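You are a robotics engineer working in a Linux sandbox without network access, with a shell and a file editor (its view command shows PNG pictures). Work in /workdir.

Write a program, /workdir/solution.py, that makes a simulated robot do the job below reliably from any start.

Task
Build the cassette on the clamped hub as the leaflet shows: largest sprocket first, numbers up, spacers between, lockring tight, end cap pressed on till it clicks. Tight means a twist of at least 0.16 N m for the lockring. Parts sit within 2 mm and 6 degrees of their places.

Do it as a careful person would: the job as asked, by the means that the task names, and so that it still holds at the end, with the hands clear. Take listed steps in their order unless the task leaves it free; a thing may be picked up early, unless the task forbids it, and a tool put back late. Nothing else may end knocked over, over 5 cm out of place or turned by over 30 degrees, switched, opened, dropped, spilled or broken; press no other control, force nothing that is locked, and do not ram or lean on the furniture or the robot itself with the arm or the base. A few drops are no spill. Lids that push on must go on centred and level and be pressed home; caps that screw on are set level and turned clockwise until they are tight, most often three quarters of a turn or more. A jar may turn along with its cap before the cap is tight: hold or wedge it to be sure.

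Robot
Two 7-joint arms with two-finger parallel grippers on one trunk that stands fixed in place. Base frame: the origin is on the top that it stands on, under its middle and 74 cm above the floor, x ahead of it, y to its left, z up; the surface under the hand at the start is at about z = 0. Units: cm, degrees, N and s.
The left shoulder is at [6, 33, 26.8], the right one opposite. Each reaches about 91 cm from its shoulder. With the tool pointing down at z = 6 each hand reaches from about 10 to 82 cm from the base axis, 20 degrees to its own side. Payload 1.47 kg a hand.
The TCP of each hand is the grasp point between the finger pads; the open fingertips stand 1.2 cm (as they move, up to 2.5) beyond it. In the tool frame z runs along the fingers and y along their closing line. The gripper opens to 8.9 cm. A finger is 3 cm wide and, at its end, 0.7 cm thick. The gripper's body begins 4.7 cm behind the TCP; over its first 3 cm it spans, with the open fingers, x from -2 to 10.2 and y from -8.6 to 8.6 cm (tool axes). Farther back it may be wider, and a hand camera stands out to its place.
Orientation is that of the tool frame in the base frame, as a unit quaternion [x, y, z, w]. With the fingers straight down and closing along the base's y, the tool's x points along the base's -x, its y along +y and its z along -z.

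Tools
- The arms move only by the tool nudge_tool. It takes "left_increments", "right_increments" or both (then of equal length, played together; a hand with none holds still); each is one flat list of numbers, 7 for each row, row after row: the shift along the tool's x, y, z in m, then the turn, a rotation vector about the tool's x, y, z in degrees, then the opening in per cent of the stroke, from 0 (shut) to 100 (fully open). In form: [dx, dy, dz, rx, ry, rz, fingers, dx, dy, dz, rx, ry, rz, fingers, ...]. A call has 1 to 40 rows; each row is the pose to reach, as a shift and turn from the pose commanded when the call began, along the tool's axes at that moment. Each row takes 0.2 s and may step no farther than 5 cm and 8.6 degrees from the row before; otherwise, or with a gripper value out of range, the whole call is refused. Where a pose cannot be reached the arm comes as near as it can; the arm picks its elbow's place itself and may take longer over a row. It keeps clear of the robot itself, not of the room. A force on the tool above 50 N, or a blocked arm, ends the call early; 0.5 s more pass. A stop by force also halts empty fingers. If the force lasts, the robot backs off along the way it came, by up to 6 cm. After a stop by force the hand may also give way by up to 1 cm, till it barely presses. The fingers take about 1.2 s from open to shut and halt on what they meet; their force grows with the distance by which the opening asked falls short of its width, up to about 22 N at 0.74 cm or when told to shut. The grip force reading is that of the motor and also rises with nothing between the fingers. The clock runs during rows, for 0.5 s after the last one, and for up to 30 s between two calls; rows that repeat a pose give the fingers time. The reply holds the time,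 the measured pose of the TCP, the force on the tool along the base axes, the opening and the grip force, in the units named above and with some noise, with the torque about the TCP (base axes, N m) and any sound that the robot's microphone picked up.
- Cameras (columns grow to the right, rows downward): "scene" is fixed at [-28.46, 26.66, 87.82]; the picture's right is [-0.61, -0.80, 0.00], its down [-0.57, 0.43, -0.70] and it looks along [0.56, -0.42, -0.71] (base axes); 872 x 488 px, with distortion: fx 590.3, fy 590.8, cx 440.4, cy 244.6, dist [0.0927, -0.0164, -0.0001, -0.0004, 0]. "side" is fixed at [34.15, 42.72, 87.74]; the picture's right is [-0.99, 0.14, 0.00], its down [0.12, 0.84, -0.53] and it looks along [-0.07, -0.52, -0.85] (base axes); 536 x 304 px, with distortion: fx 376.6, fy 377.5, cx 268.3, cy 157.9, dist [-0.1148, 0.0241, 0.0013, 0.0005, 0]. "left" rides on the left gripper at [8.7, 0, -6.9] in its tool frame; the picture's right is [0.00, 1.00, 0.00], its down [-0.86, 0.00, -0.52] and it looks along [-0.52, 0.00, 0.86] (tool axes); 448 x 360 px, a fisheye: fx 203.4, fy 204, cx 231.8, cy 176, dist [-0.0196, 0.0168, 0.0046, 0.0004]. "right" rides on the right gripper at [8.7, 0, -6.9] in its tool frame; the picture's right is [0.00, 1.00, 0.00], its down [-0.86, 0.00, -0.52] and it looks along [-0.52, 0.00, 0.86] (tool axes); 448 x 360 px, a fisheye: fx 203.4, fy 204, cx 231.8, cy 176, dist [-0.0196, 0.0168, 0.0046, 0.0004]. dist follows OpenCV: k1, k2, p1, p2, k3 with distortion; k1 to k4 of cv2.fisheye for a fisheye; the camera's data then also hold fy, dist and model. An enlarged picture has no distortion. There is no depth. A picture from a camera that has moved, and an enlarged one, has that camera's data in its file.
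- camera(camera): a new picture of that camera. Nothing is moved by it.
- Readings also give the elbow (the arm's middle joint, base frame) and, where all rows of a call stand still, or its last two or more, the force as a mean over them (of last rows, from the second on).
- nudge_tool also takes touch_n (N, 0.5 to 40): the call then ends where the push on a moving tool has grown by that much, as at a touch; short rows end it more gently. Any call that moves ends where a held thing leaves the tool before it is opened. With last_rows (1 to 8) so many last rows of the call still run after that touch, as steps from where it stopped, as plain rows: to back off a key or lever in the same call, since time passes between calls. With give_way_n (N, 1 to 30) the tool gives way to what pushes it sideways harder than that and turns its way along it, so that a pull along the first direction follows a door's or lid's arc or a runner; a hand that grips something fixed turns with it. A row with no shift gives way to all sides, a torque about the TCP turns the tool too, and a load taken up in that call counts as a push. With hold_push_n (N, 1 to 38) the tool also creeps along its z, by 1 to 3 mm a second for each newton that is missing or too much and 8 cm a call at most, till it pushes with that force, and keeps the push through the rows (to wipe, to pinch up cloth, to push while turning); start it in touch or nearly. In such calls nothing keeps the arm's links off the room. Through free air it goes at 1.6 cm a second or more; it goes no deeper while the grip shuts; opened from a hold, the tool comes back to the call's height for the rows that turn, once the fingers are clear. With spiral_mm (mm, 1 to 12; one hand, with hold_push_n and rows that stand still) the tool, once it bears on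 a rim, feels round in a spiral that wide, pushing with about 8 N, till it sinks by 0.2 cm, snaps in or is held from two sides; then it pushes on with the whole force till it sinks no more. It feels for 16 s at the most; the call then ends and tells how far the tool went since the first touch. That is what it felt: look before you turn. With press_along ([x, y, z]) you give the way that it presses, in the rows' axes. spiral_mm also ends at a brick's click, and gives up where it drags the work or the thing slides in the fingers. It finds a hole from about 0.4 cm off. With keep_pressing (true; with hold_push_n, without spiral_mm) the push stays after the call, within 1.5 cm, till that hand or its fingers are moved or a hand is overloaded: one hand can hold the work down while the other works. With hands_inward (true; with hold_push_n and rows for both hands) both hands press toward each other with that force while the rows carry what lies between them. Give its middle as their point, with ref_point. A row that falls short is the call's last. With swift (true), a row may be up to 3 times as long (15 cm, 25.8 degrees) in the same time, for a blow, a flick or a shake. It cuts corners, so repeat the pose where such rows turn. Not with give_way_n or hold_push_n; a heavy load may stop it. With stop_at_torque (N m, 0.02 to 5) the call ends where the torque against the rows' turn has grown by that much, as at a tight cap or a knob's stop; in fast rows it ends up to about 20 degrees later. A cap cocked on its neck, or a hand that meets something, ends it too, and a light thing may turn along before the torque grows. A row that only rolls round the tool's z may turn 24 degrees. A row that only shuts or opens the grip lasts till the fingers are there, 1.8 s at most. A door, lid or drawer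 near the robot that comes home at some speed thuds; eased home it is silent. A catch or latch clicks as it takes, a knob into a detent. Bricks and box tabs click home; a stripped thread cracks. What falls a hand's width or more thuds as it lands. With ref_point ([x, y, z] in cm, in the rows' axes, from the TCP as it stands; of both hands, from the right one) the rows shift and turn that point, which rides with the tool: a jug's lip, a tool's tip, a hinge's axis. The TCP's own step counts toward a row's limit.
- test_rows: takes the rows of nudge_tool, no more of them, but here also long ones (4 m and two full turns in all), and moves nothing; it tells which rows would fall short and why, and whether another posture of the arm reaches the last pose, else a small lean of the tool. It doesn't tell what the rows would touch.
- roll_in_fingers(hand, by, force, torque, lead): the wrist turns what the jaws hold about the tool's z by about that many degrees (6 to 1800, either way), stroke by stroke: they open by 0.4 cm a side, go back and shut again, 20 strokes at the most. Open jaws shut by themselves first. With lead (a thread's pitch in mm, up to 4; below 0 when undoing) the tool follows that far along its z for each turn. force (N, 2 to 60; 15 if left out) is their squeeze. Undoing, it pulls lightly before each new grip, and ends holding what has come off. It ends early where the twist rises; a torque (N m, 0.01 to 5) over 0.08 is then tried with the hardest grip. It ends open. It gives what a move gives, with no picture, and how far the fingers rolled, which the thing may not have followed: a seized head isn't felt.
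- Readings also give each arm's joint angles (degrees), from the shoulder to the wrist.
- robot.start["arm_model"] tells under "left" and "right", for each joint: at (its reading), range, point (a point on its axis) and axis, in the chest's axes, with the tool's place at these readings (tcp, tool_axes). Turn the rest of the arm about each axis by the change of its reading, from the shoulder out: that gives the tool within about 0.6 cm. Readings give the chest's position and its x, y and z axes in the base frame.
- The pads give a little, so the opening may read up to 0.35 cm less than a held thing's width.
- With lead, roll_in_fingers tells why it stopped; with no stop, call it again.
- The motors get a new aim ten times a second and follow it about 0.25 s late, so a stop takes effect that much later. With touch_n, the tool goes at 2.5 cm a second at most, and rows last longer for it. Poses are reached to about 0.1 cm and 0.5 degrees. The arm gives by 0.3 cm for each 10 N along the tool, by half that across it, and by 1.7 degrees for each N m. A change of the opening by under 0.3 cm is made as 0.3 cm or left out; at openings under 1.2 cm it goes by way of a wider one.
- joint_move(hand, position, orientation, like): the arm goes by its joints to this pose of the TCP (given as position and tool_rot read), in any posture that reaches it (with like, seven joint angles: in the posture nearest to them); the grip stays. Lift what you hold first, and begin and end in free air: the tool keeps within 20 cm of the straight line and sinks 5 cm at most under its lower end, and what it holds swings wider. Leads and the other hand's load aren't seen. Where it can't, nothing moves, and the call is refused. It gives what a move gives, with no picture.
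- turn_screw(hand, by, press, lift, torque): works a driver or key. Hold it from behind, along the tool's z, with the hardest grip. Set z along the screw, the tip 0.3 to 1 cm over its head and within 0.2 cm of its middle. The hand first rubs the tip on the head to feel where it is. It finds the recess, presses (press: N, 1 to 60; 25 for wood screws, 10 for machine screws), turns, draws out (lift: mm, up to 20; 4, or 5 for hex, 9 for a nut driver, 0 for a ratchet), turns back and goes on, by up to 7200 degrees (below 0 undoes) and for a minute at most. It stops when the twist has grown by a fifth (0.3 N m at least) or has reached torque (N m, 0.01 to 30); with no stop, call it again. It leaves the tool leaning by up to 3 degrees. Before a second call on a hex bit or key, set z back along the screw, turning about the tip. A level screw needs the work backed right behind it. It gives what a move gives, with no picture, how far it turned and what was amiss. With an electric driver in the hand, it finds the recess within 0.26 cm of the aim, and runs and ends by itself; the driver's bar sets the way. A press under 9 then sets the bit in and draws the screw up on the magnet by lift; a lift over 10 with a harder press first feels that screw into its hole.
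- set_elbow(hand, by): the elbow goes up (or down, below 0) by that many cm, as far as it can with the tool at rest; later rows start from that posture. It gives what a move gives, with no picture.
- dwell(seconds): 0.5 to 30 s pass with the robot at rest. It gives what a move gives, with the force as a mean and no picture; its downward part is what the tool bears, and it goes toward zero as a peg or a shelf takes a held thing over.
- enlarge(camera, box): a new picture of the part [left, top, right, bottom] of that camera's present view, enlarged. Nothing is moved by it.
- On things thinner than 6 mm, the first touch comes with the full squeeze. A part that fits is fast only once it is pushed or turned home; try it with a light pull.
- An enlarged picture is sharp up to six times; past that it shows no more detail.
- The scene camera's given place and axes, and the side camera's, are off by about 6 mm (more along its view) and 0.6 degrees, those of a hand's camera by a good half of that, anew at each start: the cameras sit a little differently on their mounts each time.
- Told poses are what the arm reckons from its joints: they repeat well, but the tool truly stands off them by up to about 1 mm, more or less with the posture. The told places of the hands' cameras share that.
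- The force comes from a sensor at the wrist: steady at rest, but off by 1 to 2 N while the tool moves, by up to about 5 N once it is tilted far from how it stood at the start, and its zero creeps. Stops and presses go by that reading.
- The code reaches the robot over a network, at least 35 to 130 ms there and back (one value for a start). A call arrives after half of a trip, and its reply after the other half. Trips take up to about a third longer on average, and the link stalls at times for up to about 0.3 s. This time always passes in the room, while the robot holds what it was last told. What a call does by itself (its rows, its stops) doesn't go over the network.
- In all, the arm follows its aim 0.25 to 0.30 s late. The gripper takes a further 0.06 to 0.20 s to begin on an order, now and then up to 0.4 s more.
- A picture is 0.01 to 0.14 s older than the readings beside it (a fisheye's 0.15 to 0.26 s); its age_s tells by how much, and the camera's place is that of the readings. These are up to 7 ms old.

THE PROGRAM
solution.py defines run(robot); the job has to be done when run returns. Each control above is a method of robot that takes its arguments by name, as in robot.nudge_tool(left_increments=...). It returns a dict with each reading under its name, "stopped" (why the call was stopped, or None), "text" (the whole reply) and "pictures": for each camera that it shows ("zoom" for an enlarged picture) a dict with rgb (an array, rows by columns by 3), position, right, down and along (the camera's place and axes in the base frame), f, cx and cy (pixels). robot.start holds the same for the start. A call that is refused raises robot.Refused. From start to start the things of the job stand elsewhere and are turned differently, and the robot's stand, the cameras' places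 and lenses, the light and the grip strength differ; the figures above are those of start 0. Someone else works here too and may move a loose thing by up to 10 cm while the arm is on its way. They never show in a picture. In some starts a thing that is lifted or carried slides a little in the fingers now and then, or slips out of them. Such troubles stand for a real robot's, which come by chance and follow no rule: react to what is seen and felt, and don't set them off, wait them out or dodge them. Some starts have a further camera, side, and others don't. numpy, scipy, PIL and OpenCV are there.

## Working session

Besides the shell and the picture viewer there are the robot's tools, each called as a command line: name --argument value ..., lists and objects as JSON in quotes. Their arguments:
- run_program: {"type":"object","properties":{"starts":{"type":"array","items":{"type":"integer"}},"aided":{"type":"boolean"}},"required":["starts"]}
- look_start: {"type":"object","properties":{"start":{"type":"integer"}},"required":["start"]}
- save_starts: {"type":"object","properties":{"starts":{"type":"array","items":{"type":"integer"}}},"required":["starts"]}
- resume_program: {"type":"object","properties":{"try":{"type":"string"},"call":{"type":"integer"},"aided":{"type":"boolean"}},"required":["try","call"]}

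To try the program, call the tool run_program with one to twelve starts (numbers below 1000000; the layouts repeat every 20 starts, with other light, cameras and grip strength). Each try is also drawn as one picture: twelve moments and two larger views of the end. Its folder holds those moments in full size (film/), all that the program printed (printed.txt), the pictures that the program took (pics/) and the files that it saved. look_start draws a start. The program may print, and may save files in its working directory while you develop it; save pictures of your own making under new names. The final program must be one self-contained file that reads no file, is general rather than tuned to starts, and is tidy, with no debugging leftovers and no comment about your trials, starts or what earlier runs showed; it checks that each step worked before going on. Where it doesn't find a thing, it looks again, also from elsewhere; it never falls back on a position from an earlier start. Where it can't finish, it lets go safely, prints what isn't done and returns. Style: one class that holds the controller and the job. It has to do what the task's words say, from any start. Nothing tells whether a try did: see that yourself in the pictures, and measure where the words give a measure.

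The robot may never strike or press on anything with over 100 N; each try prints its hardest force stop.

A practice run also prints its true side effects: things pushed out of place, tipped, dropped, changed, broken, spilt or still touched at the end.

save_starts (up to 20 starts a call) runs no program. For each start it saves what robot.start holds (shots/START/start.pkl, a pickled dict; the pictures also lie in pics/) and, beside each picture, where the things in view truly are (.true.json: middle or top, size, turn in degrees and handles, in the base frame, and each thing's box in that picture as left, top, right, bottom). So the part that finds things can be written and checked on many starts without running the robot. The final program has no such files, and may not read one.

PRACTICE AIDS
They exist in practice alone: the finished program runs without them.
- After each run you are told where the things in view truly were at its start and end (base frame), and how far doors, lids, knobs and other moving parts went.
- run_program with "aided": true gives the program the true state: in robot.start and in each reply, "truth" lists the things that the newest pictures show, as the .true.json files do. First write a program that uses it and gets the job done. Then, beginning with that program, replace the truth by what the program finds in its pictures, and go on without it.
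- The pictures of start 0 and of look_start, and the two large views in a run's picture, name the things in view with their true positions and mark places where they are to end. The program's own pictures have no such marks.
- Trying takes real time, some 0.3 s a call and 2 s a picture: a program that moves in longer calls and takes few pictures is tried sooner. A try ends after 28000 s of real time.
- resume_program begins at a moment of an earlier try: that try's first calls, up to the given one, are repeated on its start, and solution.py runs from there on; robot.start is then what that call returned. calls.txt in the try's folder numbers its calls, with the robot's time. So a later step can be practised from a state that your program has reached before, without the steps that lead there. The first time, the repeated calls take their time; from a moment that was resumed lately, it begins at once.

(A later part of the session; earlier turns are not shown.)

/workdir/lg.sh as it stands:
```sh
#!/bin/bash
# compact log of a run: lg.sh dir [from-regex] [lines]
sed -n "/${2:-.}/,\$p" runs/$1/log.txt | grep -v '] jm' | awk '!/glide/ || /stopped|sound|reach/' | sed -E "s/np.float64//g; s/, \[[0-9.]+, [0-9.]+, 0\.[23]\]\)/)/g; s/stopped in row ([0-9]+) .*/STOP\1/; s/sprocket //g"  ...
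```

```bash
cd /workdir; ./lg.sh 019_start0 layout 135 150 | grep -v -e holds -e 'STOP' 
```

```text
[31] layout 0
[34] spacers 8
[56] feed 0 plate [-0.24, 0.07, 17.48] 0.82 twist 0.0 slide [0.34, -0.15, 0.06] n [-1.34, -7.88]
[58] feed 0 plate [0.01, 0.01, 15.67] 0.82 twist 0.0 slide [0.35, -0.14, 0.06] n [-1.32, -7.84]
[66] on hub 0 [-0.01, -0.03, 0.12] [0.18, 0.0] 0.0 0.87
[67] TRUTH  10.4
[96] feed 1 plate [-0.13, -0.0, 17.32] 0.75 twist 2.24 slide [-0.21, 0.05, 0.11] n [-1.16, -8.45]
[98] feed 1 plate [-0.04, 0.02, 15.69] 0.81 twist 0.28 slide [-0.21, 0.05, 0.12] n [-0.98, -8.57]
[105] on hub 1 [-0.0, -0.01, 2.08] [-1.17, -10.45] 0.03 0.62
[117] press 1 0.0
[127] peg [12.31, 4.29, 2.74] 0.85
[138] ring [0.04, -0.02, 1.32] [0.25, -0.16] 0.88
[138] stack [0.05, -0.07, 0.04] 0.58
[142] spacer tips 0.01 [0.0, -0.1, 0.4]
[145] TRUTH  10.4 10.9 11.1
[169] feed 2 plate [0.09, -0.06, 17.33] 0.72 twist 0.42 slide [0.03, -0.02, 0.07] n [-3.91, -7.23]
[171] feed 2 plate [0.01, -0.02, 15.77] 0.68 twist -0.01 slide [0.02, -0.06, 0.03] n [-4.67, -7.86]
[179] on hub 2 [-0.0, -0.0, 1.59] [-5.5, -10.52] 0.52 0.67
[190] press 2 -0.03
[201] peg [18.89, 4.24, 2.77] 0.9
[214] ring [-0.01, 0.09, 1.35] [0.2, -0.0] 0.86
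[214] stack [0.0, -0.01, 0.03] 0.57
[218] spacer tips -0.0 [-0.8, -0.7, 1.2]
[221] TRUTH  10.4 10.9 11.1 11.3 11.5
[244] feed 3 plate [-0.22, -0.36, 17.31] 0.6 twist 4.24 slide [-0.27, 0.08, 0.44] n [-1.22, -8.49]
[246] feed 3 plate [-0.06, 0.05, 15.64] 0.61 twist 0.07 slide [-0.27, 0.09, 0.43] n [-0.67, -7.2]
[254] on hub 3 [-0.0, -0.0, 1.02] [-1.1, -12.06] 0.18 0.6
[265] press 3 -0.02
[276] peg [31.68, 4.17, 2.82] 0.88
[288] ring [-0.07, -0.02, 1.45] [0.38, 0.04] 0.94
[288] stack [0.04, -0.05, 0.08] 0.54
[292] spacer tips 0.0 [-1.0, -0.5, 0.6]
[295] TRUTH  10.4 10.9 11.1 11.3 11.5 11.8 12.0
[316] feed 4 plate [-0.12, -0.26, 17.34] 0.61 twist 1.73 slide [-0.18, 0.05, 0.33] n [-1.43, -8.41]
[318] feed 4 plate [-0.01, 0.07, 15.7] 0.59 twist 0.11 slide [-0.18, 0.02, 0.31] n [-0.73, -6.32]
[326] on hub 4 [-0.0, -0.01, 0.68] [-2.04, -12.75] 0.04 0.61
[336] press 4 -0.04
[349] peg [11.86, -20.57, 2.79] 0.9
[361] ring [-0.07, 0.02, 1.42] [-0.06, -0.22] 0.92
[361] stack [-0.06, -0.01, 0.12] 0.43
[364] spacer tips -0.0 [0.9, -0.1, 0.4]
[367] TRUTH  10.4 10.9 11.1 11.3 11.5 11.8 12.0 12.2 12.4
[397] feed 5 plate [0.24, -0.03, 17.34] 0.64 twist 2.42 slide [0.13, 0.01, -0.01] n [-0.9, -8.42]
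[399] feed 5 plate [-0.05, -0.04, 15.7] 0.58 twist -0.05 slide [0.14, 0.06, 0.03] n [-2.11, -7.34]
[406] on hub 5 [-0.01, -0.02, 0.66] [-1.58, -9.54] 0.06 0.58
[417] press 5 -0.03
[426] peg [31.03, -21.41, 2.79] 0.92
[436] ring [0.01, -0.01, 1.42] [0.37, 0.28] 0.88
[436] stack [0.03, -0.02, 0.05] 0.48
[440] spacer tips -0.02 [-0.4, 0.0, 0.7]
[442] TRUTH  10.4 10.9 11.1 11.3 11.5 11.8 12.0 12.2 12.4 12.6
[465] offered 6 slide [0.12, 0.01, -0.02] 0.53
[468] offered 6 slide [0.12, -0.07, -0.1] 0.49
[477] held 6 [0.02, -0.1, 1.35] [0.01, -0.11] 0.62 7.7
[477] stack [-0.0, -0.02, 0.09] 0.51
[479] held 6 [0.03, -0.1, 1.37] [-0.11, -0.23] 0.68 7.7
[479] stack [-0.01, -0.06, 0.1] 0.47
[485] small at -0.07 [-1.0, -0.1, 1.0]
[490] on hub 6 [0.01, 0.0, 0.86] [0.94, 0.81] 0.03 0.5
[499] press 6 -0.04
[509] peg [25.27, 4.2, 2.79] 0.9
[520] ring [-0.04, 0.06, 1.37] [-0.18, 0.27] 0.86
[520] stack [0.04, -0.0, 0.0] 0.54
[523] spacer tips -0.03 [-1.5, -0.9, 1.4]
[526] TRUTH  10.4 10.9 11.1 11.3 11.5 11.8 12.0 12.2 12.4 12.6 13.0 13.2
[549] offered 7 slide [0.03, 0.09, 0.11] 0.49
[551] offered 7 slide [0.02, 0.1, 0.1] 0.44
[564] held 7 [0.03, -0.05, 1.62] [-0.04, 0.17] 0.62 6.88
[564] stack [-0.04, 0.0, -0.01] 0.54
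[567] held 7 [-0.0, -0.04, 1.62] [-0.01, 0.13] 0.62 6.88
[567] stack [-0.03, 0.04, 0.0] 0.48
[572] small at -0.01 [-0.9, -0.7, 0.5]
[577] on hub 7 [0.01, -0.0, 0.51] [4.7, -2.4] -0.17 0.54
[585] press 7 -0.09
[598] peg [24.74, -21.1, 2.76] 0.92
[610] ring [0.06, -0.06, 1.36] [0.47, 0.22] 0.89
[610] stack [0.01, -0.09, 0.06] 0.51
[612] spacer tips -0.04 [-1.3, 0.3, 4.2]
[615] TRUTH  10.4 10.9 11.1 11.3 11.5 11.8 12.0 12.2 12.4 12.6 13.0 13.2 13.4 13.7
[636] REFUSED right [-6.4, 11.55, 64.01, 123.01, 59.1, 123.31, 92.03]
[647] offered 8 slide [-0.14, 0.07, -0.12] 0.47
[650] offered 8 slide [-0.1, 0.1, -0.13] 0.43
[658] held 8 [0.02, -0.08, 1.81] [-0.35, -0.47] 0.57 6.12
[658] stack [0.02, -0.05, 0.07] 0.52
[661] held 8 [0.01, -0.06, 1.77] [-0.5, -0.66] 0.61 6.12
[661] stack [0.0, -0.08, 0.06] 0.48
[665] small at -0.05 [-1.5, -0.6, 0.5]
[671] on hub 8 [0.0, -0.02, 0.18] [0.38, 0.4] 0.25 0.57
[687] peg [18.3, -20.86, 2.81] 0.88
[688] glide right [18.3, -20.86, 4.08] err [0.18, 0.11, 3.95] 0.28 w 5.8 F [-0.6, -0.2, -0.4]  ["right hand out of reach, approached as far as the arm
[697] FAIL 8 spacer slipped in carry
[697] [{'name': 'spoke guard', 'centre': [25.8, -9.0, 10.4], 'size': [14.2, 14.2, 0.2], 'yaw': -54.0, 'tilt': 0, 'foot_top_z': [10.3, 10.5]}, {'name':
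```

```bash
cd /workdir; ./lg.sh 019_start4 layout 105 150 | grep -v -e holds -e 'on hub' | tail -62
```

```text
[74] TRUTH  10.4
[101] feed 1 plate [0.02, -0.17, 17.29] 0.66 twist -0.09 slide [-0.1, 0.0, -0.12] n [1.75, -8.55]
[103] feed 1 plate [0.03, -0.02, 15.73] 0.7 twist -0.1 slide [-0.11, -0.03, -0.13] n [1.76, -8.6]
[123] press 1 0.02
[137] peg [44.96, 28.85, 2.73] 0.9
[140] glide left [44.96, 28.85, 4.01] err [-0.04, -0.06, 0.16] 0.14 w 5.79 F [0.4, 0.0, 0.9] STOP3
[148] ring [0.07, 0.06, 1.51] [-0.45, 0.26] 0.84
[148] stack [-0.04, 0.03, 0.07] 0.66
[153] glide left [35.76, 15.88, 13.06] err [0.0, -0.03, 0.33] 0.02 w 4.13 F [-0.1, -0.5, 0.8] STOP14
[153] spacer tips 0.03 [-0.1, -0.5, 0.8]
[156] TRUTH  10.4 10.9 11.1
[170] REFUSED left [-83.2, 3.14, 80.67, 125.75, 58.34, 87.54, 126.99]
[170] REFUSED left [-86.73, 9.87, 79.69, 131.28, 51.12, 91.7, 120.73]
[181] feed 2 plate [0.13, -0.09, 17.26] 0.69 twist -0.15 slide [0.01, 0.05, -0.17] n [-0.94, -8.45]
[183] feed 2 plate [0.02, -0.04, 15.73] 0.65 twist -0.18 slide [0.01, 0.03, -0.18] n [-1.37, -8.67]
[204] peg [25.68, 27.04, 2.75] 0.92
[215] ring [0.0, 0.02, 1.29] [0.05, -0.18] 0.84
[215] stack [-0.01, 0.05, 0.09] 0.57
[220] glide right [35.71, 16.12, 13.49] err [0.01, -0.04, 0.34] 0.24 w 4.13 F [0.1, -0.3, 0.4] STOP11
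[220] spacer tips 0.04 [0.1, -0.3, 0.4]
[222] TRUTH  10.4 10.9 11.1 11.3 11.5
[253] feed 3 plate [0.06, -0.15, 17.36] 0.64 twist -0.34 slide [-0.07, 0.05, -0.01] n [-1.8, -8.96]
[255] feed 3 plate [-0.01, -0.01, 15.72] 0.66 twist 0.14 slide [-0.08, 0.03, -0.03] n [-2.04, -8.76]
[275] press 3 0.0
[288] peg [23.7, 5.09, 2.76] 0.92
[301] ring [-0.01, -0.02, 1.38] [-0.22, -0.44] 0.9
[301] stack [0.03, -0.08, 0.05] 0.5
[304] glide left [35.88, 15.82, 13.93] err [0.03, -0.04, 1.4] 0.3 w 4.13 F [-0.2, -0.7, 0.1] STOP7
[304] spacer tips 1.1 [-0.2, -0.7, 0.1]
[307] TRUTH  10.4 10.9 11.1 11.3 11.5 11.8 14.1(d0.1,t22)
[329] feed 4 plate [0.09, -0.22, 17.34] 0.61 twist -0.53 slide [-0.08, 0.0, 0.05] n [-1.68, -8.99]
[331] feed 4 plate [0.02, -0.04, 15.71] 0.59 twist -0.02 slide [-0.09, 0.0, 0.04] n [-1.62, -9.19]
[352] peg [39.16, 28.37, 2.87] 0.08
[368] glide left [35.86, 15.91, 19.5] err [0.17, -0.04, 0.62] 0.16 w 3.84 F [-1.4, 0.2, 0.7] STOP2
[368] ring [-0.47, -0.22, 1.45] [-2.82, 3.89] 0.1
[368] stack [0.06, -0.0, 0.05] 0.32
[369] glide left [36.4, 15.69, 16.65] err [0.91, -0.37, 2.84] 0.63 w 3.87 F [-0.9, -0.1, -0.1] STOP1
[370] glide left [36.4, 15.69, 14.36] err [0.92, -0.38, 5.13] 0.58 w 3.87 F [-0.8, -0.1, 0.2] STOP3
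[370] spacer tips 4.83 [-0.8, -0.1, 0.2]
[373] TRUTH  10.4 10.9 11.1 11.3 11.5 11.8 12.0 12.2
[394] feed 5 plate [0.13, -0.13, 17.39] 0.62 twist 0.17 slide [0.04, -0.05, -0.05] n [-1.94, -9.0]
[396] feed 5 plate [-0.03, 0.02, 15.69] 0.54 twist 0.32 slide [0.04, -0.06, -0.04] n [-1.2, -8.89]
[414] press 5 -0.25
[426] peg [30.05, 5.66, 2.75] 0.92
[428] glide right [30.05, 5.66, 4.03] err [0.03, 0.01, 0.85] 0.02 w 5.79 F [0.1, -0.3, -0.3] STOP2
[439] ring [1.26, 0.08, 1.41] [-8.92, -2.67] 0.24
[439] stack [-0.01, -0.06, 0.11] 0.4
[442] glide right [36.73, 16.76, 14.8] err [-0.1, 0.07, 1.55] 0.29 w 4.13 F [-2.2, 0.2, 1.1] STOP5
[442] spacer tips 1.25 [-2.2, 0.2, 1.1]
[444] TRUTH  10.4 10.9 11.1 11.3 11.5 11.8 12.0 12.2 12.4 14.0(d0.6,t42)
[472] offered 6 slide [-0.03, 0.07, -0.08] 0.45
[475] offered 6 slide [-0.01, 0.1, -0.06] 0.47
[486] held 6 [0.02, -0.03, 1.39] [0.55, 0.03] 0.64 7.71
[486] stack [-0.02, 0.02, 0.03] 0.46
[488] held 6 [0.02, -0.01, 1.44] [0.4, -0.08] 0.63 7.71
[488] stack [-0.0, 0.03, 0.0] 0.43
[492] glide right [35.74, 16.07, 14.2] err [0.06, 0.03, 2.02] 0.13 w 7.71 F [-0.3, -0.7, 1.6] STOP7
[492] small at 1.71 [-0.3, -0.7, 1.6]
[506] glide right [35.73, 16.07, 15.26] err [0.02, 0.03, 2.03] 0.15 w 3.9 F [0.0, -0.2, 1.2] STOP6
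[506] press 6 1.73
[507] FAIL 6 does not go home
[507] [{'name': 'spoke guard', 'centre': [35.8, 16.0, 10.4], 'size': [14.2, 14.2, 0.2], 'yaw': -170.0, 'tilt': 0, 'foot_top_z': [10.3, 10.5]}, {'name'
```

```bash
cd /workdir; ls; wc -l src/*.py; cat mk.sh; cat src/p0_head.py src/p0b_parts.py src/p1_util.py src/p1b_shapes.py src/p2_init.py
```

```text
__pycache__
dev
emb.sh
last.sh
lg.sh
mk.sh
mont.py
pics
runs
shots
solution.py
src
start0
tools_dump.py
v
   40 src/p0_head.py
   12 src/p0b_parts.py
   48 src/p1_util.py
   82 src/p1b_shapes.py
   38 src/p2_init.py
  155 src/p3_arm.py
   77 src/p4_move.py
   50 src/p5_pic.py
   87 src/p6_fit.py
   68 src/p7_find.py
   34 src/p8_survey.py
  128 src/p9_plate.py
  117 src/pa_ring.py
  936 total
#!/bin/bash
cd /workdir; cat src/p*.py > dev/sol.py; cat dev/sol.py "$@" > solution.py; python3 -m py_compile solution.py
"""Builds a nine-speed cassette on a clamped hub.

Sprockets are pinched by their faces and fed onto the splines from the side while the other hand's camera watches
from above. Spacers, lockring and end cap are taken by their rims and lined up with the carrying hand's own camera.
Lengths are in cm and angles in degrees; a pose is a pair (position, rotation matrix) in the base frame.
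"""
import cv2
import numpy as np
from scipy.optimize import least_squares, linear_sum_assignment
from scipy.spatial.transform import Rotation

HANDS = ("left", "right")
OTHER = {"left": "right", "right": "left"}
UP, LEVEL, ORIGIN = np.array([0.0, 0.0, 1.0]), np.eye(3), np.zeros(3)
STROKE = 8.9

# The right arm with all joints at zero, from the foot of its column; the left arm is its mirror image.
FOOT = np.array([6.0, -33.0, 0.0])
JOINT_POINTS = [(0, 0, 26.8), (0, 0, 26.8), (0, 0, 56.1), (5.25, 0, 56.1), (-2.5, 0, 90.35), (-2.5, 0, 90.35),
                (-10.1, 0, 100.05)]
JOINT_AXES = [(0, 0, 1), (0, 1, 0)] * 3 + [(0, 0, 1)]
JOINT_RANGE = np.array([(-175, 175), (-116, 118), (-175, 175), (-3, 181), (-175, 175), (-95, 178), (-175, 175)], float)
ZERO_TCP = (-10.1, 0, 115.03)
ZERO_TOOL = np.diag([-1.0, -1.0, 1.0])
REST = np.array([-35, -40, 0, 115, 0, 105, 0], float)
CAMERA_PLACE = np.array([8.7, 0.0, -6.9])
CAMERA_AXES = np.array([[0, 1, 0], [-0.8555, 0, -0.5178], [-0.5178, 0, 0.8555]]).T

# Balls that wrap the robot: (link, x, y, z, radius) for an arm, (x, y, z, radius) for a gripper and the mast.
ARM_BALLS = np.array([
    (0, 0, 0, 0.5, 6.4), (0, 0, 0, 7, 5.2), (0, 0, 0, 14, 5.2), (1, 0, 0, 21, 5.3), (1, 0, -1, 27, 5.8),
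    (2, 0, 8.5, 26.8, 5.6), (2, 0, 9, 33, 5.2), (2, 0, 6, 39.5, 5.2), (2, 0, 0.5, 42.5, 5.2), (3, 0, 0, 49, 4.9),
    (3, 5.25, 0.5, 56.1, 5.2), (4, 5.25, -8, 56.1, 5), (4, 1, -8.5, 61.5, 4.8), (4, -2.5, -6, 67, 4.8),
    (4, -2.5, -0.5, 69, 4.8), (5, -2.5, 0, 75, 4.4), (5, -2.5, -2, 81, 4.4), (5, -2.5, -7, 84.5, 4.2),
    (5, -2.5, -7, 90.35, 4.4), (6, -2.5, 0.5, 90.35, 4.5), (6, -10.1, 0, 89, 4.5), (6, -10.1, 0, 95, 4.3)])
GRIPPER_BALLS = np.array([(0, 0, -15.5, 4.3), (0, 0, -11.5, 4.4), (0, 2.2, -7.6, 3.3), (0, -2.2, -7.6, 3.3),
                          (9.1, 0, -8.2, 2.1), (5.5, 0, -10.5, 1.2), (-4.2, 0, -10, 2.7)])
MAST_BALLS = np.array([(0, 0, 2, 4.8), (3.5, 0, 8.5, 3.2), (-1, 0, 8.5, 3.4), (-8, 0, 8.5, 3.4), (-18, 0, 74, 5),
                       (-19, 0, 82, 7), (-15, 0, 90, 9)] + [(1.24 - 0.26 * z, 0, z, 2.8) for z in range(13, 70, 4)])

# The plates in their order: teeth (0 for the spoke guard) and outer radius.
PLATES = [(0, 7.1)] + [(n, 0.635 / np.sin(np.pi / n) + 0.22) for n in (32, 28, 25, 22, 20, 18, 16, 14, 12)]
PLATE_THICK, SPLINE_PITCH, FEED_TILT, FIRST_SMALL = 0.18, 40, 8, 6
RACK_HALF, RACK_TOP, SLOT_FLOOR, SLOT_PITCH = (11.55, 5.65), 2.0, 0.6, 4.83
SPACER_RADIUS, SPACER_BORE, SPACER_THICK, PEG_RADIUS, PEG_TOP = 2.1, 1.8, 0.255, 1.72, 2.85
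FLANGE_RADIUS, FLANGE_TOP, SHOULDER_TOP, BODY_TOP, AXLE_TOP = 3.1, 10.3, 10.8, 14.6, 16.2

# Mixes of the logarithms of red, green and blue.
GREY = np.array([1, 1, 1], np.float32) / 3
BLUE = np.array([-1, 0, 1], np.float32)
RED = np.array([1, -0.5, -0.5], np.float32)
EITHER = np.array([GREY, BLUE])

def unit(v):
    return np.asarray(v, float) / np.linalg.norm(v, axis=-1, keepdims=True)


def heading(angle):
    """Level unit vectors at these angles from the base's x axis."""
    a = np.radians(angle)
    return np.stack([np.cos(a), np.sin(a), 0 * a], -1)


def turn(axis, angle):
    return Rotation.from_rotvec(np.asarray(axis, float) * angle, degrees=True).as_matrix()


def tool_frame(along, closing):
    """The tool's axes for fingers that point this way and close along that line."""
    return np.column_stack([np.cross(closing, along), closing, along])


def upright(bearing):
    """The tool's axes with the fingers straight down and the camera toward this bearing."""
    return tool_frame(-UP, np.cross(heading(bearing), UP))


def bearing_of(v):
    return np.degrees(np.arctan2(v[1], v[0]))


def wrap(angle, period):
    return (angle + period / 2) % period - period / 2


def finger_reach(width):
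    """How far the fingertips stand beyond the TCP at this opening."""
    return np.sqrt(30.25 - (width / 2 - 0.89) ** 2) - 2.99


def level(xy, z):
    return np.array([xy[0], xy[1], z], float)




def seat(k):
    """The height of a plate's middle on the hub."""
    return SHOULDER_TOP + (k - 1) * (PLATE_THICK + SPACER_THICK) + PLATE_THICK / 2 if k else FLANGE_TOP + 0.125

def outline(points):
    """A closed line as short strokes. Each stroke has the darker side on its left, seen from above."""
    return np.stack([points, np.roll(points, -1, 0)], 1)


def circle(middle, radius, count=48):
    return outline(middle + radius * heading(np.arange(count) * 360 / count))


def sample(image, pixels):
    flat = np.asarray(pixels, np.float32).reshape(-1, 2)
    rows = -(-len(flat) // 4096)
    grid = np.resize(flat, (rows, 4096, 2)) if rows > 1 else flat[None]
    values = cv2.remap(image, grid, None, cv2.INTER_LINEAR, borderValue=(np.nan,) * 4)
    return values.reshape(-1, *image.shape[2:])[:len(flat)].reshape(pixels.shape[:-1] + image.shape[2:])


def bore_shape():
    """A sprocket's splined bore, with a notch along x."""
    corners = [(-20, 1.623), (-9.7, 1.648), (-9.4, 1.774), (-3, 1.752), (3, 1.752), (9.4, 1.774), (9.7, 1.648)]
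    angles, radii = np.transpose([(a + k, r) for k in range(0, 360, SPLINE_PITCH) for a, r in corners])
    return outline(heading(angles) * radii[:, None])


def rim_shape(k):
    """The outer edge of a plate, with a gap between two teeth along y."""
    teeth, radius = PLATES[k]
    if not teeth:
        return circle(np.zeros(3), radius, 120)
    steps, drops = (0, 0.2, 0.3, 0.41, 0.59, 0.7, 0.8), (0.58, 0.48, 0.3, 0.03, 0.03, 0.3, 0.48)
    angles = 90 + 360 * (np.arange(teeth)[:, None] + steps).ravel() / teeth
    return outline(heading(angles) * (radius - np.tile(drops, teeth))[:, None])


def polygon(corners, pieces):
    return outline(np.vstack([np.linspace(a, b, pieces, endpoint=False) for a, b in outline(np.asarray(corners))]))


def plate_shape(k):
    """All edges of a plate, each with the metal on its left."""
    teeth, radius = PLATES[k]
    if teeth:
        radii = np.array([2.31, radius - 1.2, radius - 1.17, radius - 1.2, 2.31])[:, None]
        holes = [bore_shape()] + [polygon(radii * heading(a + np.array([-9.6, -9.6, 0, 9.6, 9.6])), 3)
                                  for a in range(0, 360, SPLINE_PITCH) if teeth >= 20]
    else:
        holes = [circle(np.zeros(3), 2.04)] + [circle(4.7 * heading(a), 0.45, 12) for a in range(0, 360, 30)]
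    return np.vstack([rim_shape(k)] + [hole[:, ::-1] for hole in holes])


def flanks(shape, eye):
    """Which strokes of a level shape top a wall that faces the eye."""
    return (np.cross(shape[:, 1] - shape[:, 0], UP) * (eye - shape.mean(1))).sum(1) > 0


def silhouette(shape, height, eye):
    """The outline of a body whose upper face is this shape."""
    return shape - flanks(shape, eye)[:, None, None] * UP * height


def plate_edges(k, eye):
    """The edges of a plate's near face, and those of its far face that show."""
    shape, toward = plate_shape(k), UP * np.sign(eye[2]) * PLATE_THICK / 2
    return np.vstack([shape + toward, shape[flanks(shape, eye)] - toward])


def spacer_edges(eye):
    """The outline of a loose spacer, whose edges are broken, about its middle."""
    top = UP * 0.1
    return silhouette(np.vstack([circle(top, SPACER_RADIUS), circle(top, SPACER_BORE)[:, ::-1]]), 0.2, eye)


def rack_shape(x, y, yaw):
    corners = np.array([(1, -1, 0), (1, 1, 0), (-1, 1, 0), (-1, -1, 0)]) * (*RACK_HALF, 0)
    return polygon(corners, 16) @ turn(UP, yaw).T + [x, y, RACK_TOP]


def grid(half, step):
    ticks = np.arange(-half, half + step / 2, step)
    return np.stack([*np.meshgrid(ticks, ticks, indexing="ij"), np.zeros((len(ticks),) * 2)], -1)


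class CassetteBuilder:
    def __init__(self, robot):
        self.robot = robot
        self.reading = robot.start
        self.rng = np.random.default_rng(1)
        self.aim = {hand: self.pose(hand) for hand in HANDS}
        self.opening = {hand: STROKE for hand in HANDS}
        self.load = {hand: np.zeros((0, 4)) for hand in HANDS}
        self.mount = {hand: np.zeros(6) for hand in HANDS}
        self.hub = None
        self.axis = {}
        self.phase = 0.0
        self.racked = {}
        self.stacked = {}
        self.boxes = self.room(np.array([26.0, 0, 0]), clutter=17)

    def log(self, *items):  #DBG
        print(f"[{self.reading['t']:.0f}]", *[np.round(i, 2).tolist() if isinstance(i, (np.ndarray, float, np.floating)) else i for i in items], file=open("log.txt", "a"))  #DBG

    @staticmethod
    def room(hub, clutter=3.0):
        """Boxes round the bench top, the leaflets that lean behind the hub, the wall and the kits to both sides."""
        lean, square = turn([0, 1, 0], 33), np.eye(3)
        return [(hub + [0, 0, -40], square, np.array([150, 150, 40])),
                (hub + [10, 0, 0], square, np.array([26, 150, clutter])),
                (hub + [14, 0, 0] + lean @ [10, 0, 15], lean, np.array([10, 150, 15])),
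                (hub + [41, 0, 50], square, np.array([8, 150, 60])),
                (hub + [3, -46, 0], square, np.array([10, 14, 11])),
                (hub + [3, 50, 0], square, np.array([10, 14, 8]))]

    def drums(self):
        """Cylinders round the hub, its stack and the racked plates: (middle, axis, radius, half height)."""
        drums = [(middle, face, PLATES[k][1], 0.1) for k, (middle, face) in self.racked.items()]
        if self.hub is not None:
            drums += [(level(self.hub, 8.0), UP, 1.8, 8.0), (level(self.hub, 5.5), UP, 7.1 if self.stacked else 3.3, 5.5)]
            drums += [(level(self.hub, 12.0), UP, 4.5, 0.8)] * (len(self.stacked) > 6)
        return drums
```

```bash
cd /workdir; cat src/p3_arm.py src/p4_move.py src/p5_pic.py
```

```text
    # ------------------------------------------------------------------ arm model and planning

    @staticmethod
    def mirrored(hand, points):
        return (np.asarray(points, float) + FOOT) * [1, -1 if hand == "left" else 1, 1]

    def chain(self, hand, q):
        """Rotation and shift of every link, and the joints' axes at zero, for a batch of postures."""
        points = self.mirrored(hand, JOINT_POINTS)
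        axes = np.array(JOINT_AXES, float) * [1, 1, -1 if hand == "left" else 1]
        cross = np.cross(np.eye(3), axes[:, None])
        a = np.radians(np.atleast_2d(q))[..., None, None]
        own = np.eye(3) + np.sin(a) * cross + (1 - np.cos(a)) * (cross @ cross)
        own_shift = points[..., None] - own @ points[..., None]
        rot, shift = np.tile(np.eye(3), (len(a), 8, 1, 1)), np.zeros((len(a), 8, 3))
        for j in range(7):
            shift[:, j + 1] = shift[:, j] + (rot[:, j] @ own_shift[:, j])[..., 0]
            rot[:, j + 1] = rot[:, j] @ own[:, j]
        return rot, shift, points, axes

    def forward(self, hand, q):
        rot, shift, _, _ = self.chain(hand, q)
        return rot[:, 7] @ self.mirrored(hand, ZERO_TCP) + shift[:, 7], rot[:, 7] @ ZERO_TOOL

    def inverse(self, hand, p, axes, q, steps):
        """Damped least squares from a batch of postures; gives the postures and which of them reach their pose."""
        for _ in range(steps):
            rot, shift, points, hinges = self.chain(hand, q)
            tcp = rot[:, 7] @ self.mirrored(hand, ZERO_TCP) + shift[:, 7]
            twist = Rotation.from_matrix(axes @ ZERO_TOOL @ rot[:, 7].transpose(0, 2, 1)).as_rotvec()
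            error = np.hstack([(p - tcp) / 30, twist])
            if np.abs(error).max() < 1e-5:
                break
            hinge = (rot[:, :7] @ hinges[..., None])[..., 0]
            lever = tcp[:, None] - (rot[:, :7] @ points[..., None])[..., 0] - shift[:, :7]
            jac = np.concatenate([np.cross(hinge, lever) / 30, hinge], 2)
            dq = np.degrees(jac @ np.linalg.solve(jac.transpose(0, 2, 1) @ jac + 1e-3 * np.eye(6), error[..., None]))
            q = q + dq[..., 0] / np.maximum(1, np.abs(dq).max(1) / 30)
            q = np.clip(q, JOINT_RANGE[:, 0] + 4, JOINT_RANGE[:, 1] - 4)
        return q, np.abs(error).max(1) < 1e-3

    def balls(self, hand, q, width=None):
        """Centres, radii and links of the balls round an arm; link 8 stands for the fingers and their load."""
        width = self.opening[hand] if width is None else width
        half, tip = width / 2, finger_reach(width)
        knuckles = [(0, s * (3.9 + 0.72 * half), -4.3 - 0.5 * half, 1.5) for s in (1, -1)]
        fingers = [(0, s * (half + y), tip - z, 1.55) for s in (1, -1) for y, z in ((1, 4.3), (0.4, 1.4))]
        tool = np.vstack([GRIPPER_BALLS, knuckles, fingers, self.load[hand]])
        link = np.r_[ARM_BALLS[:, 0], [7] * (len(GRIPPER_BALLS) + 2), [8] * (4 + len(self.load[hand]))].astype(int)
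        centres = np.vstack([self.mirrored(hand, ARM_BALLS[:, 1:4]),
                             self.mirrored(hand, ZERO_TCP) + tool[:, :3] @ ZERO_TOOL])
        rot, shift, _, _ = self.chain(hand, q)
        moved = (rot[:, np.minimum(link, 7)] @ centres[..., None])[..., 0] + shift[:, np.minimum(link, 7)]
        return moved, np.r_[ARM_BALLS[:, 4], tool[:, 3]], link

    def clearance(self, hand, q, width=None, at_work=False, other=None):
        """The least gap round the arm in each posture. At work, the fingers may come close to the parts."""
        centres, radii, link = self.balls(hand, q, width)
        theirs, their_radii, _ = self.balls(OTHER[hand], self.joints(OTHER[hand]) if other is None else other)
        fixed = np.vstack([MAST_BALLS, np.c_[theirs[0], their_radii]])
        c, r = centres[:, link >= 2], radii[link >= 2]
        apart = (c ** 2).sum(2)[..., None] + (fixed[:, :3] ** 2).sum(1) - 2 * c @ fixed[:, :3].T
        gap = (np.sqrt(np.maximum(apart, 0)) - r[:, None] - fixed[:, 3]).min((1, 2))
        i, j = np.nonzero(np.minimum(link, 7) - link[:, None] >= 3)
        gap = np.minimum(gap, (np.linalg.norm(centres[:, i] - centres[:, j], axis=2) - radii[i] - radii[j]).min(1))
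        gap = np.minimum(gap, centres[:, link >= 7, 0].min(1) + 15)
        if at_work:
            c, r = c[:, link[link >= 2] < 8], r[link[link >= 2] < 8]
        for middle, axes, half in self.boxes:
            out = np.abs((c - middle) @ axes) - half
            away = np.linalg.norm(np.maximum(out, 0), axis=2) + np.minimum(out.max(2), 0)
            gap = np.minimum(gap, (away - r).min(1))
        for middle, normal, radius, half in self.drums():
            along = (c - middle) @ normal
            across = np.sqrt(np.maximum(((c - middle) ** 2).sum(2) - along ** 2, 0))
            away = np.hypot(np.maximum(np.abs(along) - half, 0), np.maximum(across - radius, 0))
            gap = np.minimum(gap, (away - r).min(1))
        return gap

    def stations(self, hand, tracks, width=None, other=None, seeds=24, start=None):
        """Postures from which the tool can follow the poses of a track: (track, first posture, last posture, cost)."""
        index = np.repeat(np.arange(len(tracks)), seeds)
        q = self.rng.uniform([-120, -70, -120, 40, -170, 0, -170], [120, 90, 120, 170, 170, 150, 170], (len(index), 7))
        q[::seeds] = self.joints(hand) if start is None else start
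        first, cost = q, np.zeros((len(index), 3))
        for k in range(len(tracks[0])):
            p, axes = (np.array([track[k][n] for track in tracks])[index] for n in (0, 1))
            new, fine = self.inverse(hand, p, axes, q, 10 if k else 40)
            first = first if k else new
            swing = np.abs(new - q).max(1) * (k > 0)
            fine &= swing < 50
            index, first, q, cost, swing = index[fine], first[fine], new[fine], cost[fine], swing[fine]
            if not len(q):
                break
            gap = self.clearance(hand, q, width, k > 0, other)
            room = np.minimum(q - JOINT_RANGE[:, 0], JOINT_RANGE[:, 1] - q).min(1)
            cost = np.maximum(cost, np.c_[60 * (3 - gap), 10 * (20 - room), 5 * (swing - 20)])
            index, first, q, cost = (a[gap > 0.3] for a in (index, first, q, cost))
            if not len(q):
                break
        return index, first, q, cost.sum(1)

    @staticmethod
    def between(q0, q1, step=3):
        return q0 + np.linspace(0, 1, int(np.abs(q1 - q0).max() / step) + 2)[:, None] * (q1 - q0)

    def route(self, hand, start, goal, margin):
        """Postures that lead from start to goal on straight joint paths, found by growing two random trees."""
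        need = np.minimum(margin, self.clearance(hand, [start, goal]) - 0.2)

        def free(a, b):
            for step in (12, 3):
                q = self.between(a, b, step)
                near = [n + np.abs(q - end).max(1) / 15 for n, end in zip(need, (start, goal))]
                if (self.clearance(hand, q) < np.minimum(margin, np.minimum(*near))).any():
                    return False
            return True

        def samples(count, spread):
            q = start + self.rng.uniform(0, 1, (count, 1)) * (goal - start) + self.rng.normal(0, 1, (count, 7)) * spread
            return np.clip(q, JOINT_RANGE[:, 0] + 8, JOINT_RANGE[:, 1] - 8)

        if free(start, goal):
            return [goal]
        vias = samples(400, self.rng.uniform(6, 40, (400, 1)))
        vias = vias[self.clearance(hand, vias) > margin]
        for via in vias[np.argsort(np.linalg.norm(vias - start, axis=1) + np.linalg.norm(vias - goal, axis=1))[:100]]:
            if free(start, via) and free(via, goal):
                return [via, goal]
        trees = [[[start]], [[goal]]]
        for n in range(1200):
            aim = samples(1, 25 + n / 20)[0]
            mine = min(trees[n % 2], key=lambda branch: np.linalg.norm(branch[-1] - aim))
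            tip = mine[-1] + (aim - mine[-1]) * min(1, self.rng.uniform(8, 35) / np.abs(aim - mine[-1]).max())
            if not free(mine[-1], tip):
                continue
            trees[n % 2].append(mine + [tip])
            theirs = min(trees[1 - n % 2], key=lambda branch: np.linalg.norm(branch[-1] - tip))
            if free(tip, theirs[-1]):
                path = (mine + [tip] + theirs[::-1])[::-1 if n % 2 else 1]
                short, i = [], 0
                while i < len(path) - 1:
                    i = next(j for j in range(len(path) - 1, i, -1) if j == i + 1 or free(path[i], path[j]))
                    short.append(path[i])
                return short
        return None

    def hops(self, hand, q0, q1):
        """Splits a straight joint path into pieces that joint_move follows as they are."""
        p = self.forward(hand, self.between(q0, q1))[0]
        straight = np.linspace(p[0], p[-1], len(p))
        if p[:, 2].min() > min(p[0, 2], p[-1, 2]) - 3.5 and np.linalg.norm(p - straight, axis=1).max() < 16:
            return [q1]
        return self.hops(hand, q0, (q0 + q1) / 2) + self.hops(hand, (q0 + q1) / 2, q1)

    # ------------------------------------------------------------------ motion

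    def joints(self, hand):
        return np.array(self.reading[hand + "_joint angles"], float)

    def pose(self, hand):
        return (np.array(self.reading[hand + "_position"], float),
                Rotation.from_quat(self.reading[hand + "_tool_rot"]).as_matrix())

    def width(self, hand):
        return self.reading[hand + "_gripper_width"]

    def travel(self, hand, goal):
        """Takes the arm to a posture through free air."""
        for margin in (2.5, 3.5, 1.5, 4.5, 1.0):
            try:
                for via in self.route(hand, self.joints(hand), goal, margin) or []:
                    for q in self.hops(hand, self.joints(hand), via):
                        p, axes = (a[0] for a in self.forward(hand, q))
                        self.reading = self.robot.joint_move(
                            hand=hand, position=p.tolist(), like=q.tolist(),
                            orientation=Rotation.from_matrix(axes).as_quat().tolist())
                        self.log('jm', hand, p, q, 'dq', np.abs(self.joints(hand) - q).max(), self.reading['stopped'])  #DBG
                        self.aim[hand] = self.pose(hand) if self.reading["stopped"] else (p, axes)
                    if via is goal and np.linalg.norm(self.pose(hand)[0] - p) < 0.6:
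                        return
            except self.robot.Refused:
                self.log('REFUSED', hand, q)  #DBG
                continue
        raise RuntimeError(f"the {hand} arm found no free way")

    def go(self, hand, tracks, extra=None, width=None):
        """Takes the arm to the start of the track that suits it best, and tells which track that is."""
        index, first, _, cost = self.stations(hand, tracks, width)
        if not len(index):
            raise RuntimeError(f"the {hand} arm cannot get to its work")
        cost = cost + 0.5 * np.linalg.norm(first - self.joints(hand), axis=1)
        best = np.argmin(cost if extra is None else cost + np.asarray(extra)[index])
        self.travel(hand, first[best])
        self.glide(hand, tracks[index[best]][:1], rest=0)
        return index[best]

    def park(self, hand):
        goal = np.r_[REST[:6], np.clip(self.joints(hand)[6], -120, 120)]
        if np.abs(self.joints(hand) - goal)[:6].max() > 8:
            self.travel(hand, goal)

    def glide(self, hand, poses, opening=None, step=3.5, spin=7.0, rest=1, **options):
        """Moves the tool straight through these poses; tells whether it got to the last one."""
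        if opening is not None:
            self.opening[hand] = opening
        p0, axes0 = self.aim[hand]
        way = [self.aim[hand]]
        for p, axes in poses:
            last_p, last_axes = way[-1]
            twist = Rotation.from_matrix(axes @ last_axes.T).as_rotvec(degrees=True)
            count = int(max(1, np.ceil(np.linalg.norm(p - last_p) / step), np.ceil(np.linalg.norm(twist) / spin)))
            way += [(last_p + (p - last_p) * k / count, turn(twist, k / count) @ last_axes) for k in range(1, count + 1)]
        way = way[1:] + way[-1:] * rest
        rows = [np.r_[(p - p0) @ axes0 / 100, Rotation.from_matrix(axes0.T @ axes).as_rotvec(degrees=True),
                      np.clip(100 * self.opening[hand] / STROKE, 0, 100)] for p, axes in way[:40]]
        self.reading = self.robot.nudge_tool(**{hand + "_increments": np.ravel(rows).tolist()}, **options)
        reached = self.pose(hand)[0]
        self.log('glide', hand, way[-1][0], 'err', reached - way[-1][0], np.degrees(Rotation.from_matrix(self.pose(hand)[1] @ way[-1][1].T).magnitude()), 'w', self.width(hand), 'F', self.reading[hand + '_ft_force'], (self.reading['stopped'] or '')[:70], [l for l in self.reading['text'].split('\n') if 'reach' in l or 'sound' in l or 'heard' in l])  #DBG
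        if self.reading["stopped"] or "out of reach" in self.reading["text"] or "hold_push_n" in options:
            self.aim[hand] = reached, self.pose(hand)[1]
            return False
        self.aim[hand] = way[:40][-1]
        return len(way) <= 40 or self.glide(hand, poses[-1:], None, step, spin, rest, **options)

    def shift(self, hand, by, **options):
        p, axes = self.aim[hand]
        return self.glide(hand, [(p + by, axes)], **options)

    def grip(self, hand, opening):
        self.shift(hand, np.zeros(3), opening=opening, rest=0)

    # ------------------------------------------------------------------ pictures

    @staticmethod
    def camera_pose(eye, target, bearing):
        """The tool pose that puts a hand's camera at eye, aimed at target, with the fingers toward this bearing."""
        along = unit(target - eye)
        right = unit(np.cross(heading(bearing), along))
        axes = np.column_stack([right, np.cross(along, right), along]) @ CAMERA_AXES.T
        return eye - axes @ CAMERA_PLACE, axes

    def look(self, hand, eye, target, bearings=range(0, 360, 20)):
        """Brings a hand's camera to eye, aimed at target; gives the bearing that it took."""
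        bearings = list(bearings)
        return bearings[self.go(hand, [[self.camera_pose(eye, target, b)] for b in bearings])]

    def snap(self, hand, target, radius):
        """An enlarged picture of everything within this radius of the target."""
        lens = self.robot.start["pictures"][hand]
        p, axes = self.pose(hand)
        local = ((target - p) @ axes - CAMERA_PLACE) @ CAMERA_AXES
        off_axis = np.arctan2(np.hypot(*local[:2]), local[2])
        half = np.clip(lens["f"] * np.arctan(radius / np.linalg.norm(local)), 37, 150)
        middle = [lens["cx"], lens["cy"]] + lens["f"] * off_axis * unit(local[:2] + 1e-9)
        middle = np.clip(middle, half, np.array(lens["rgb"].shape[1::-1]) - half - 1)
        box = [int(v) for v in np.r_[middle - half, middle + half]]
        return self.develop(hand, self.robot.enlarge(camera=hand, box=box)["pictures"]["zoom"])

    @staticmethod
    def develop(hand, shot):
        rgb = cv2.GaussianBlur(np.asarray(shot["rgb"], np.float32), (0, 0), 0.7)
        axes = Rotation.from_matrix(np.column_stack([shot["right"], shot["down"], shot["along"]])).as_matrix()
        return {"hand": hand, "tone": np.log(rgb + 10), "place": np.array(shot["position"], float), "axes": axes,
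                "f": shot["f"], "centre": np.array([shot["cx"], shot["cy"]], float)}

    def camera(self, picture, mount=None):
        """The place and axes of a picture's camera, with the error of its mount taken out."""
        mount = self.mount[picture["hand"]] if mount is None else mount
        return picture["place"] + picture["axes"] @ mount[:3], picture["axes"] @ turn(mount[3:], 1)

    def project(self, picture, points, mount=None):
        place, axes = self.camera(picture, mount)
        local = (points - place) @ axes
        return local[..., :2] / np.maximum(local[..., 2:], 0.1) * picture["f"] + picture["centre"]

    def on_level(self, picture, pixel, z):
        """Where the sight line through a pixel meets the level z."""
        place, axes = self.camera(picture)
        ray = axes @ np.r_[(pixel - picture["centre"]) / picture["f"], 1]
        return place + ray * (z - place[2]) / ray[2]
```

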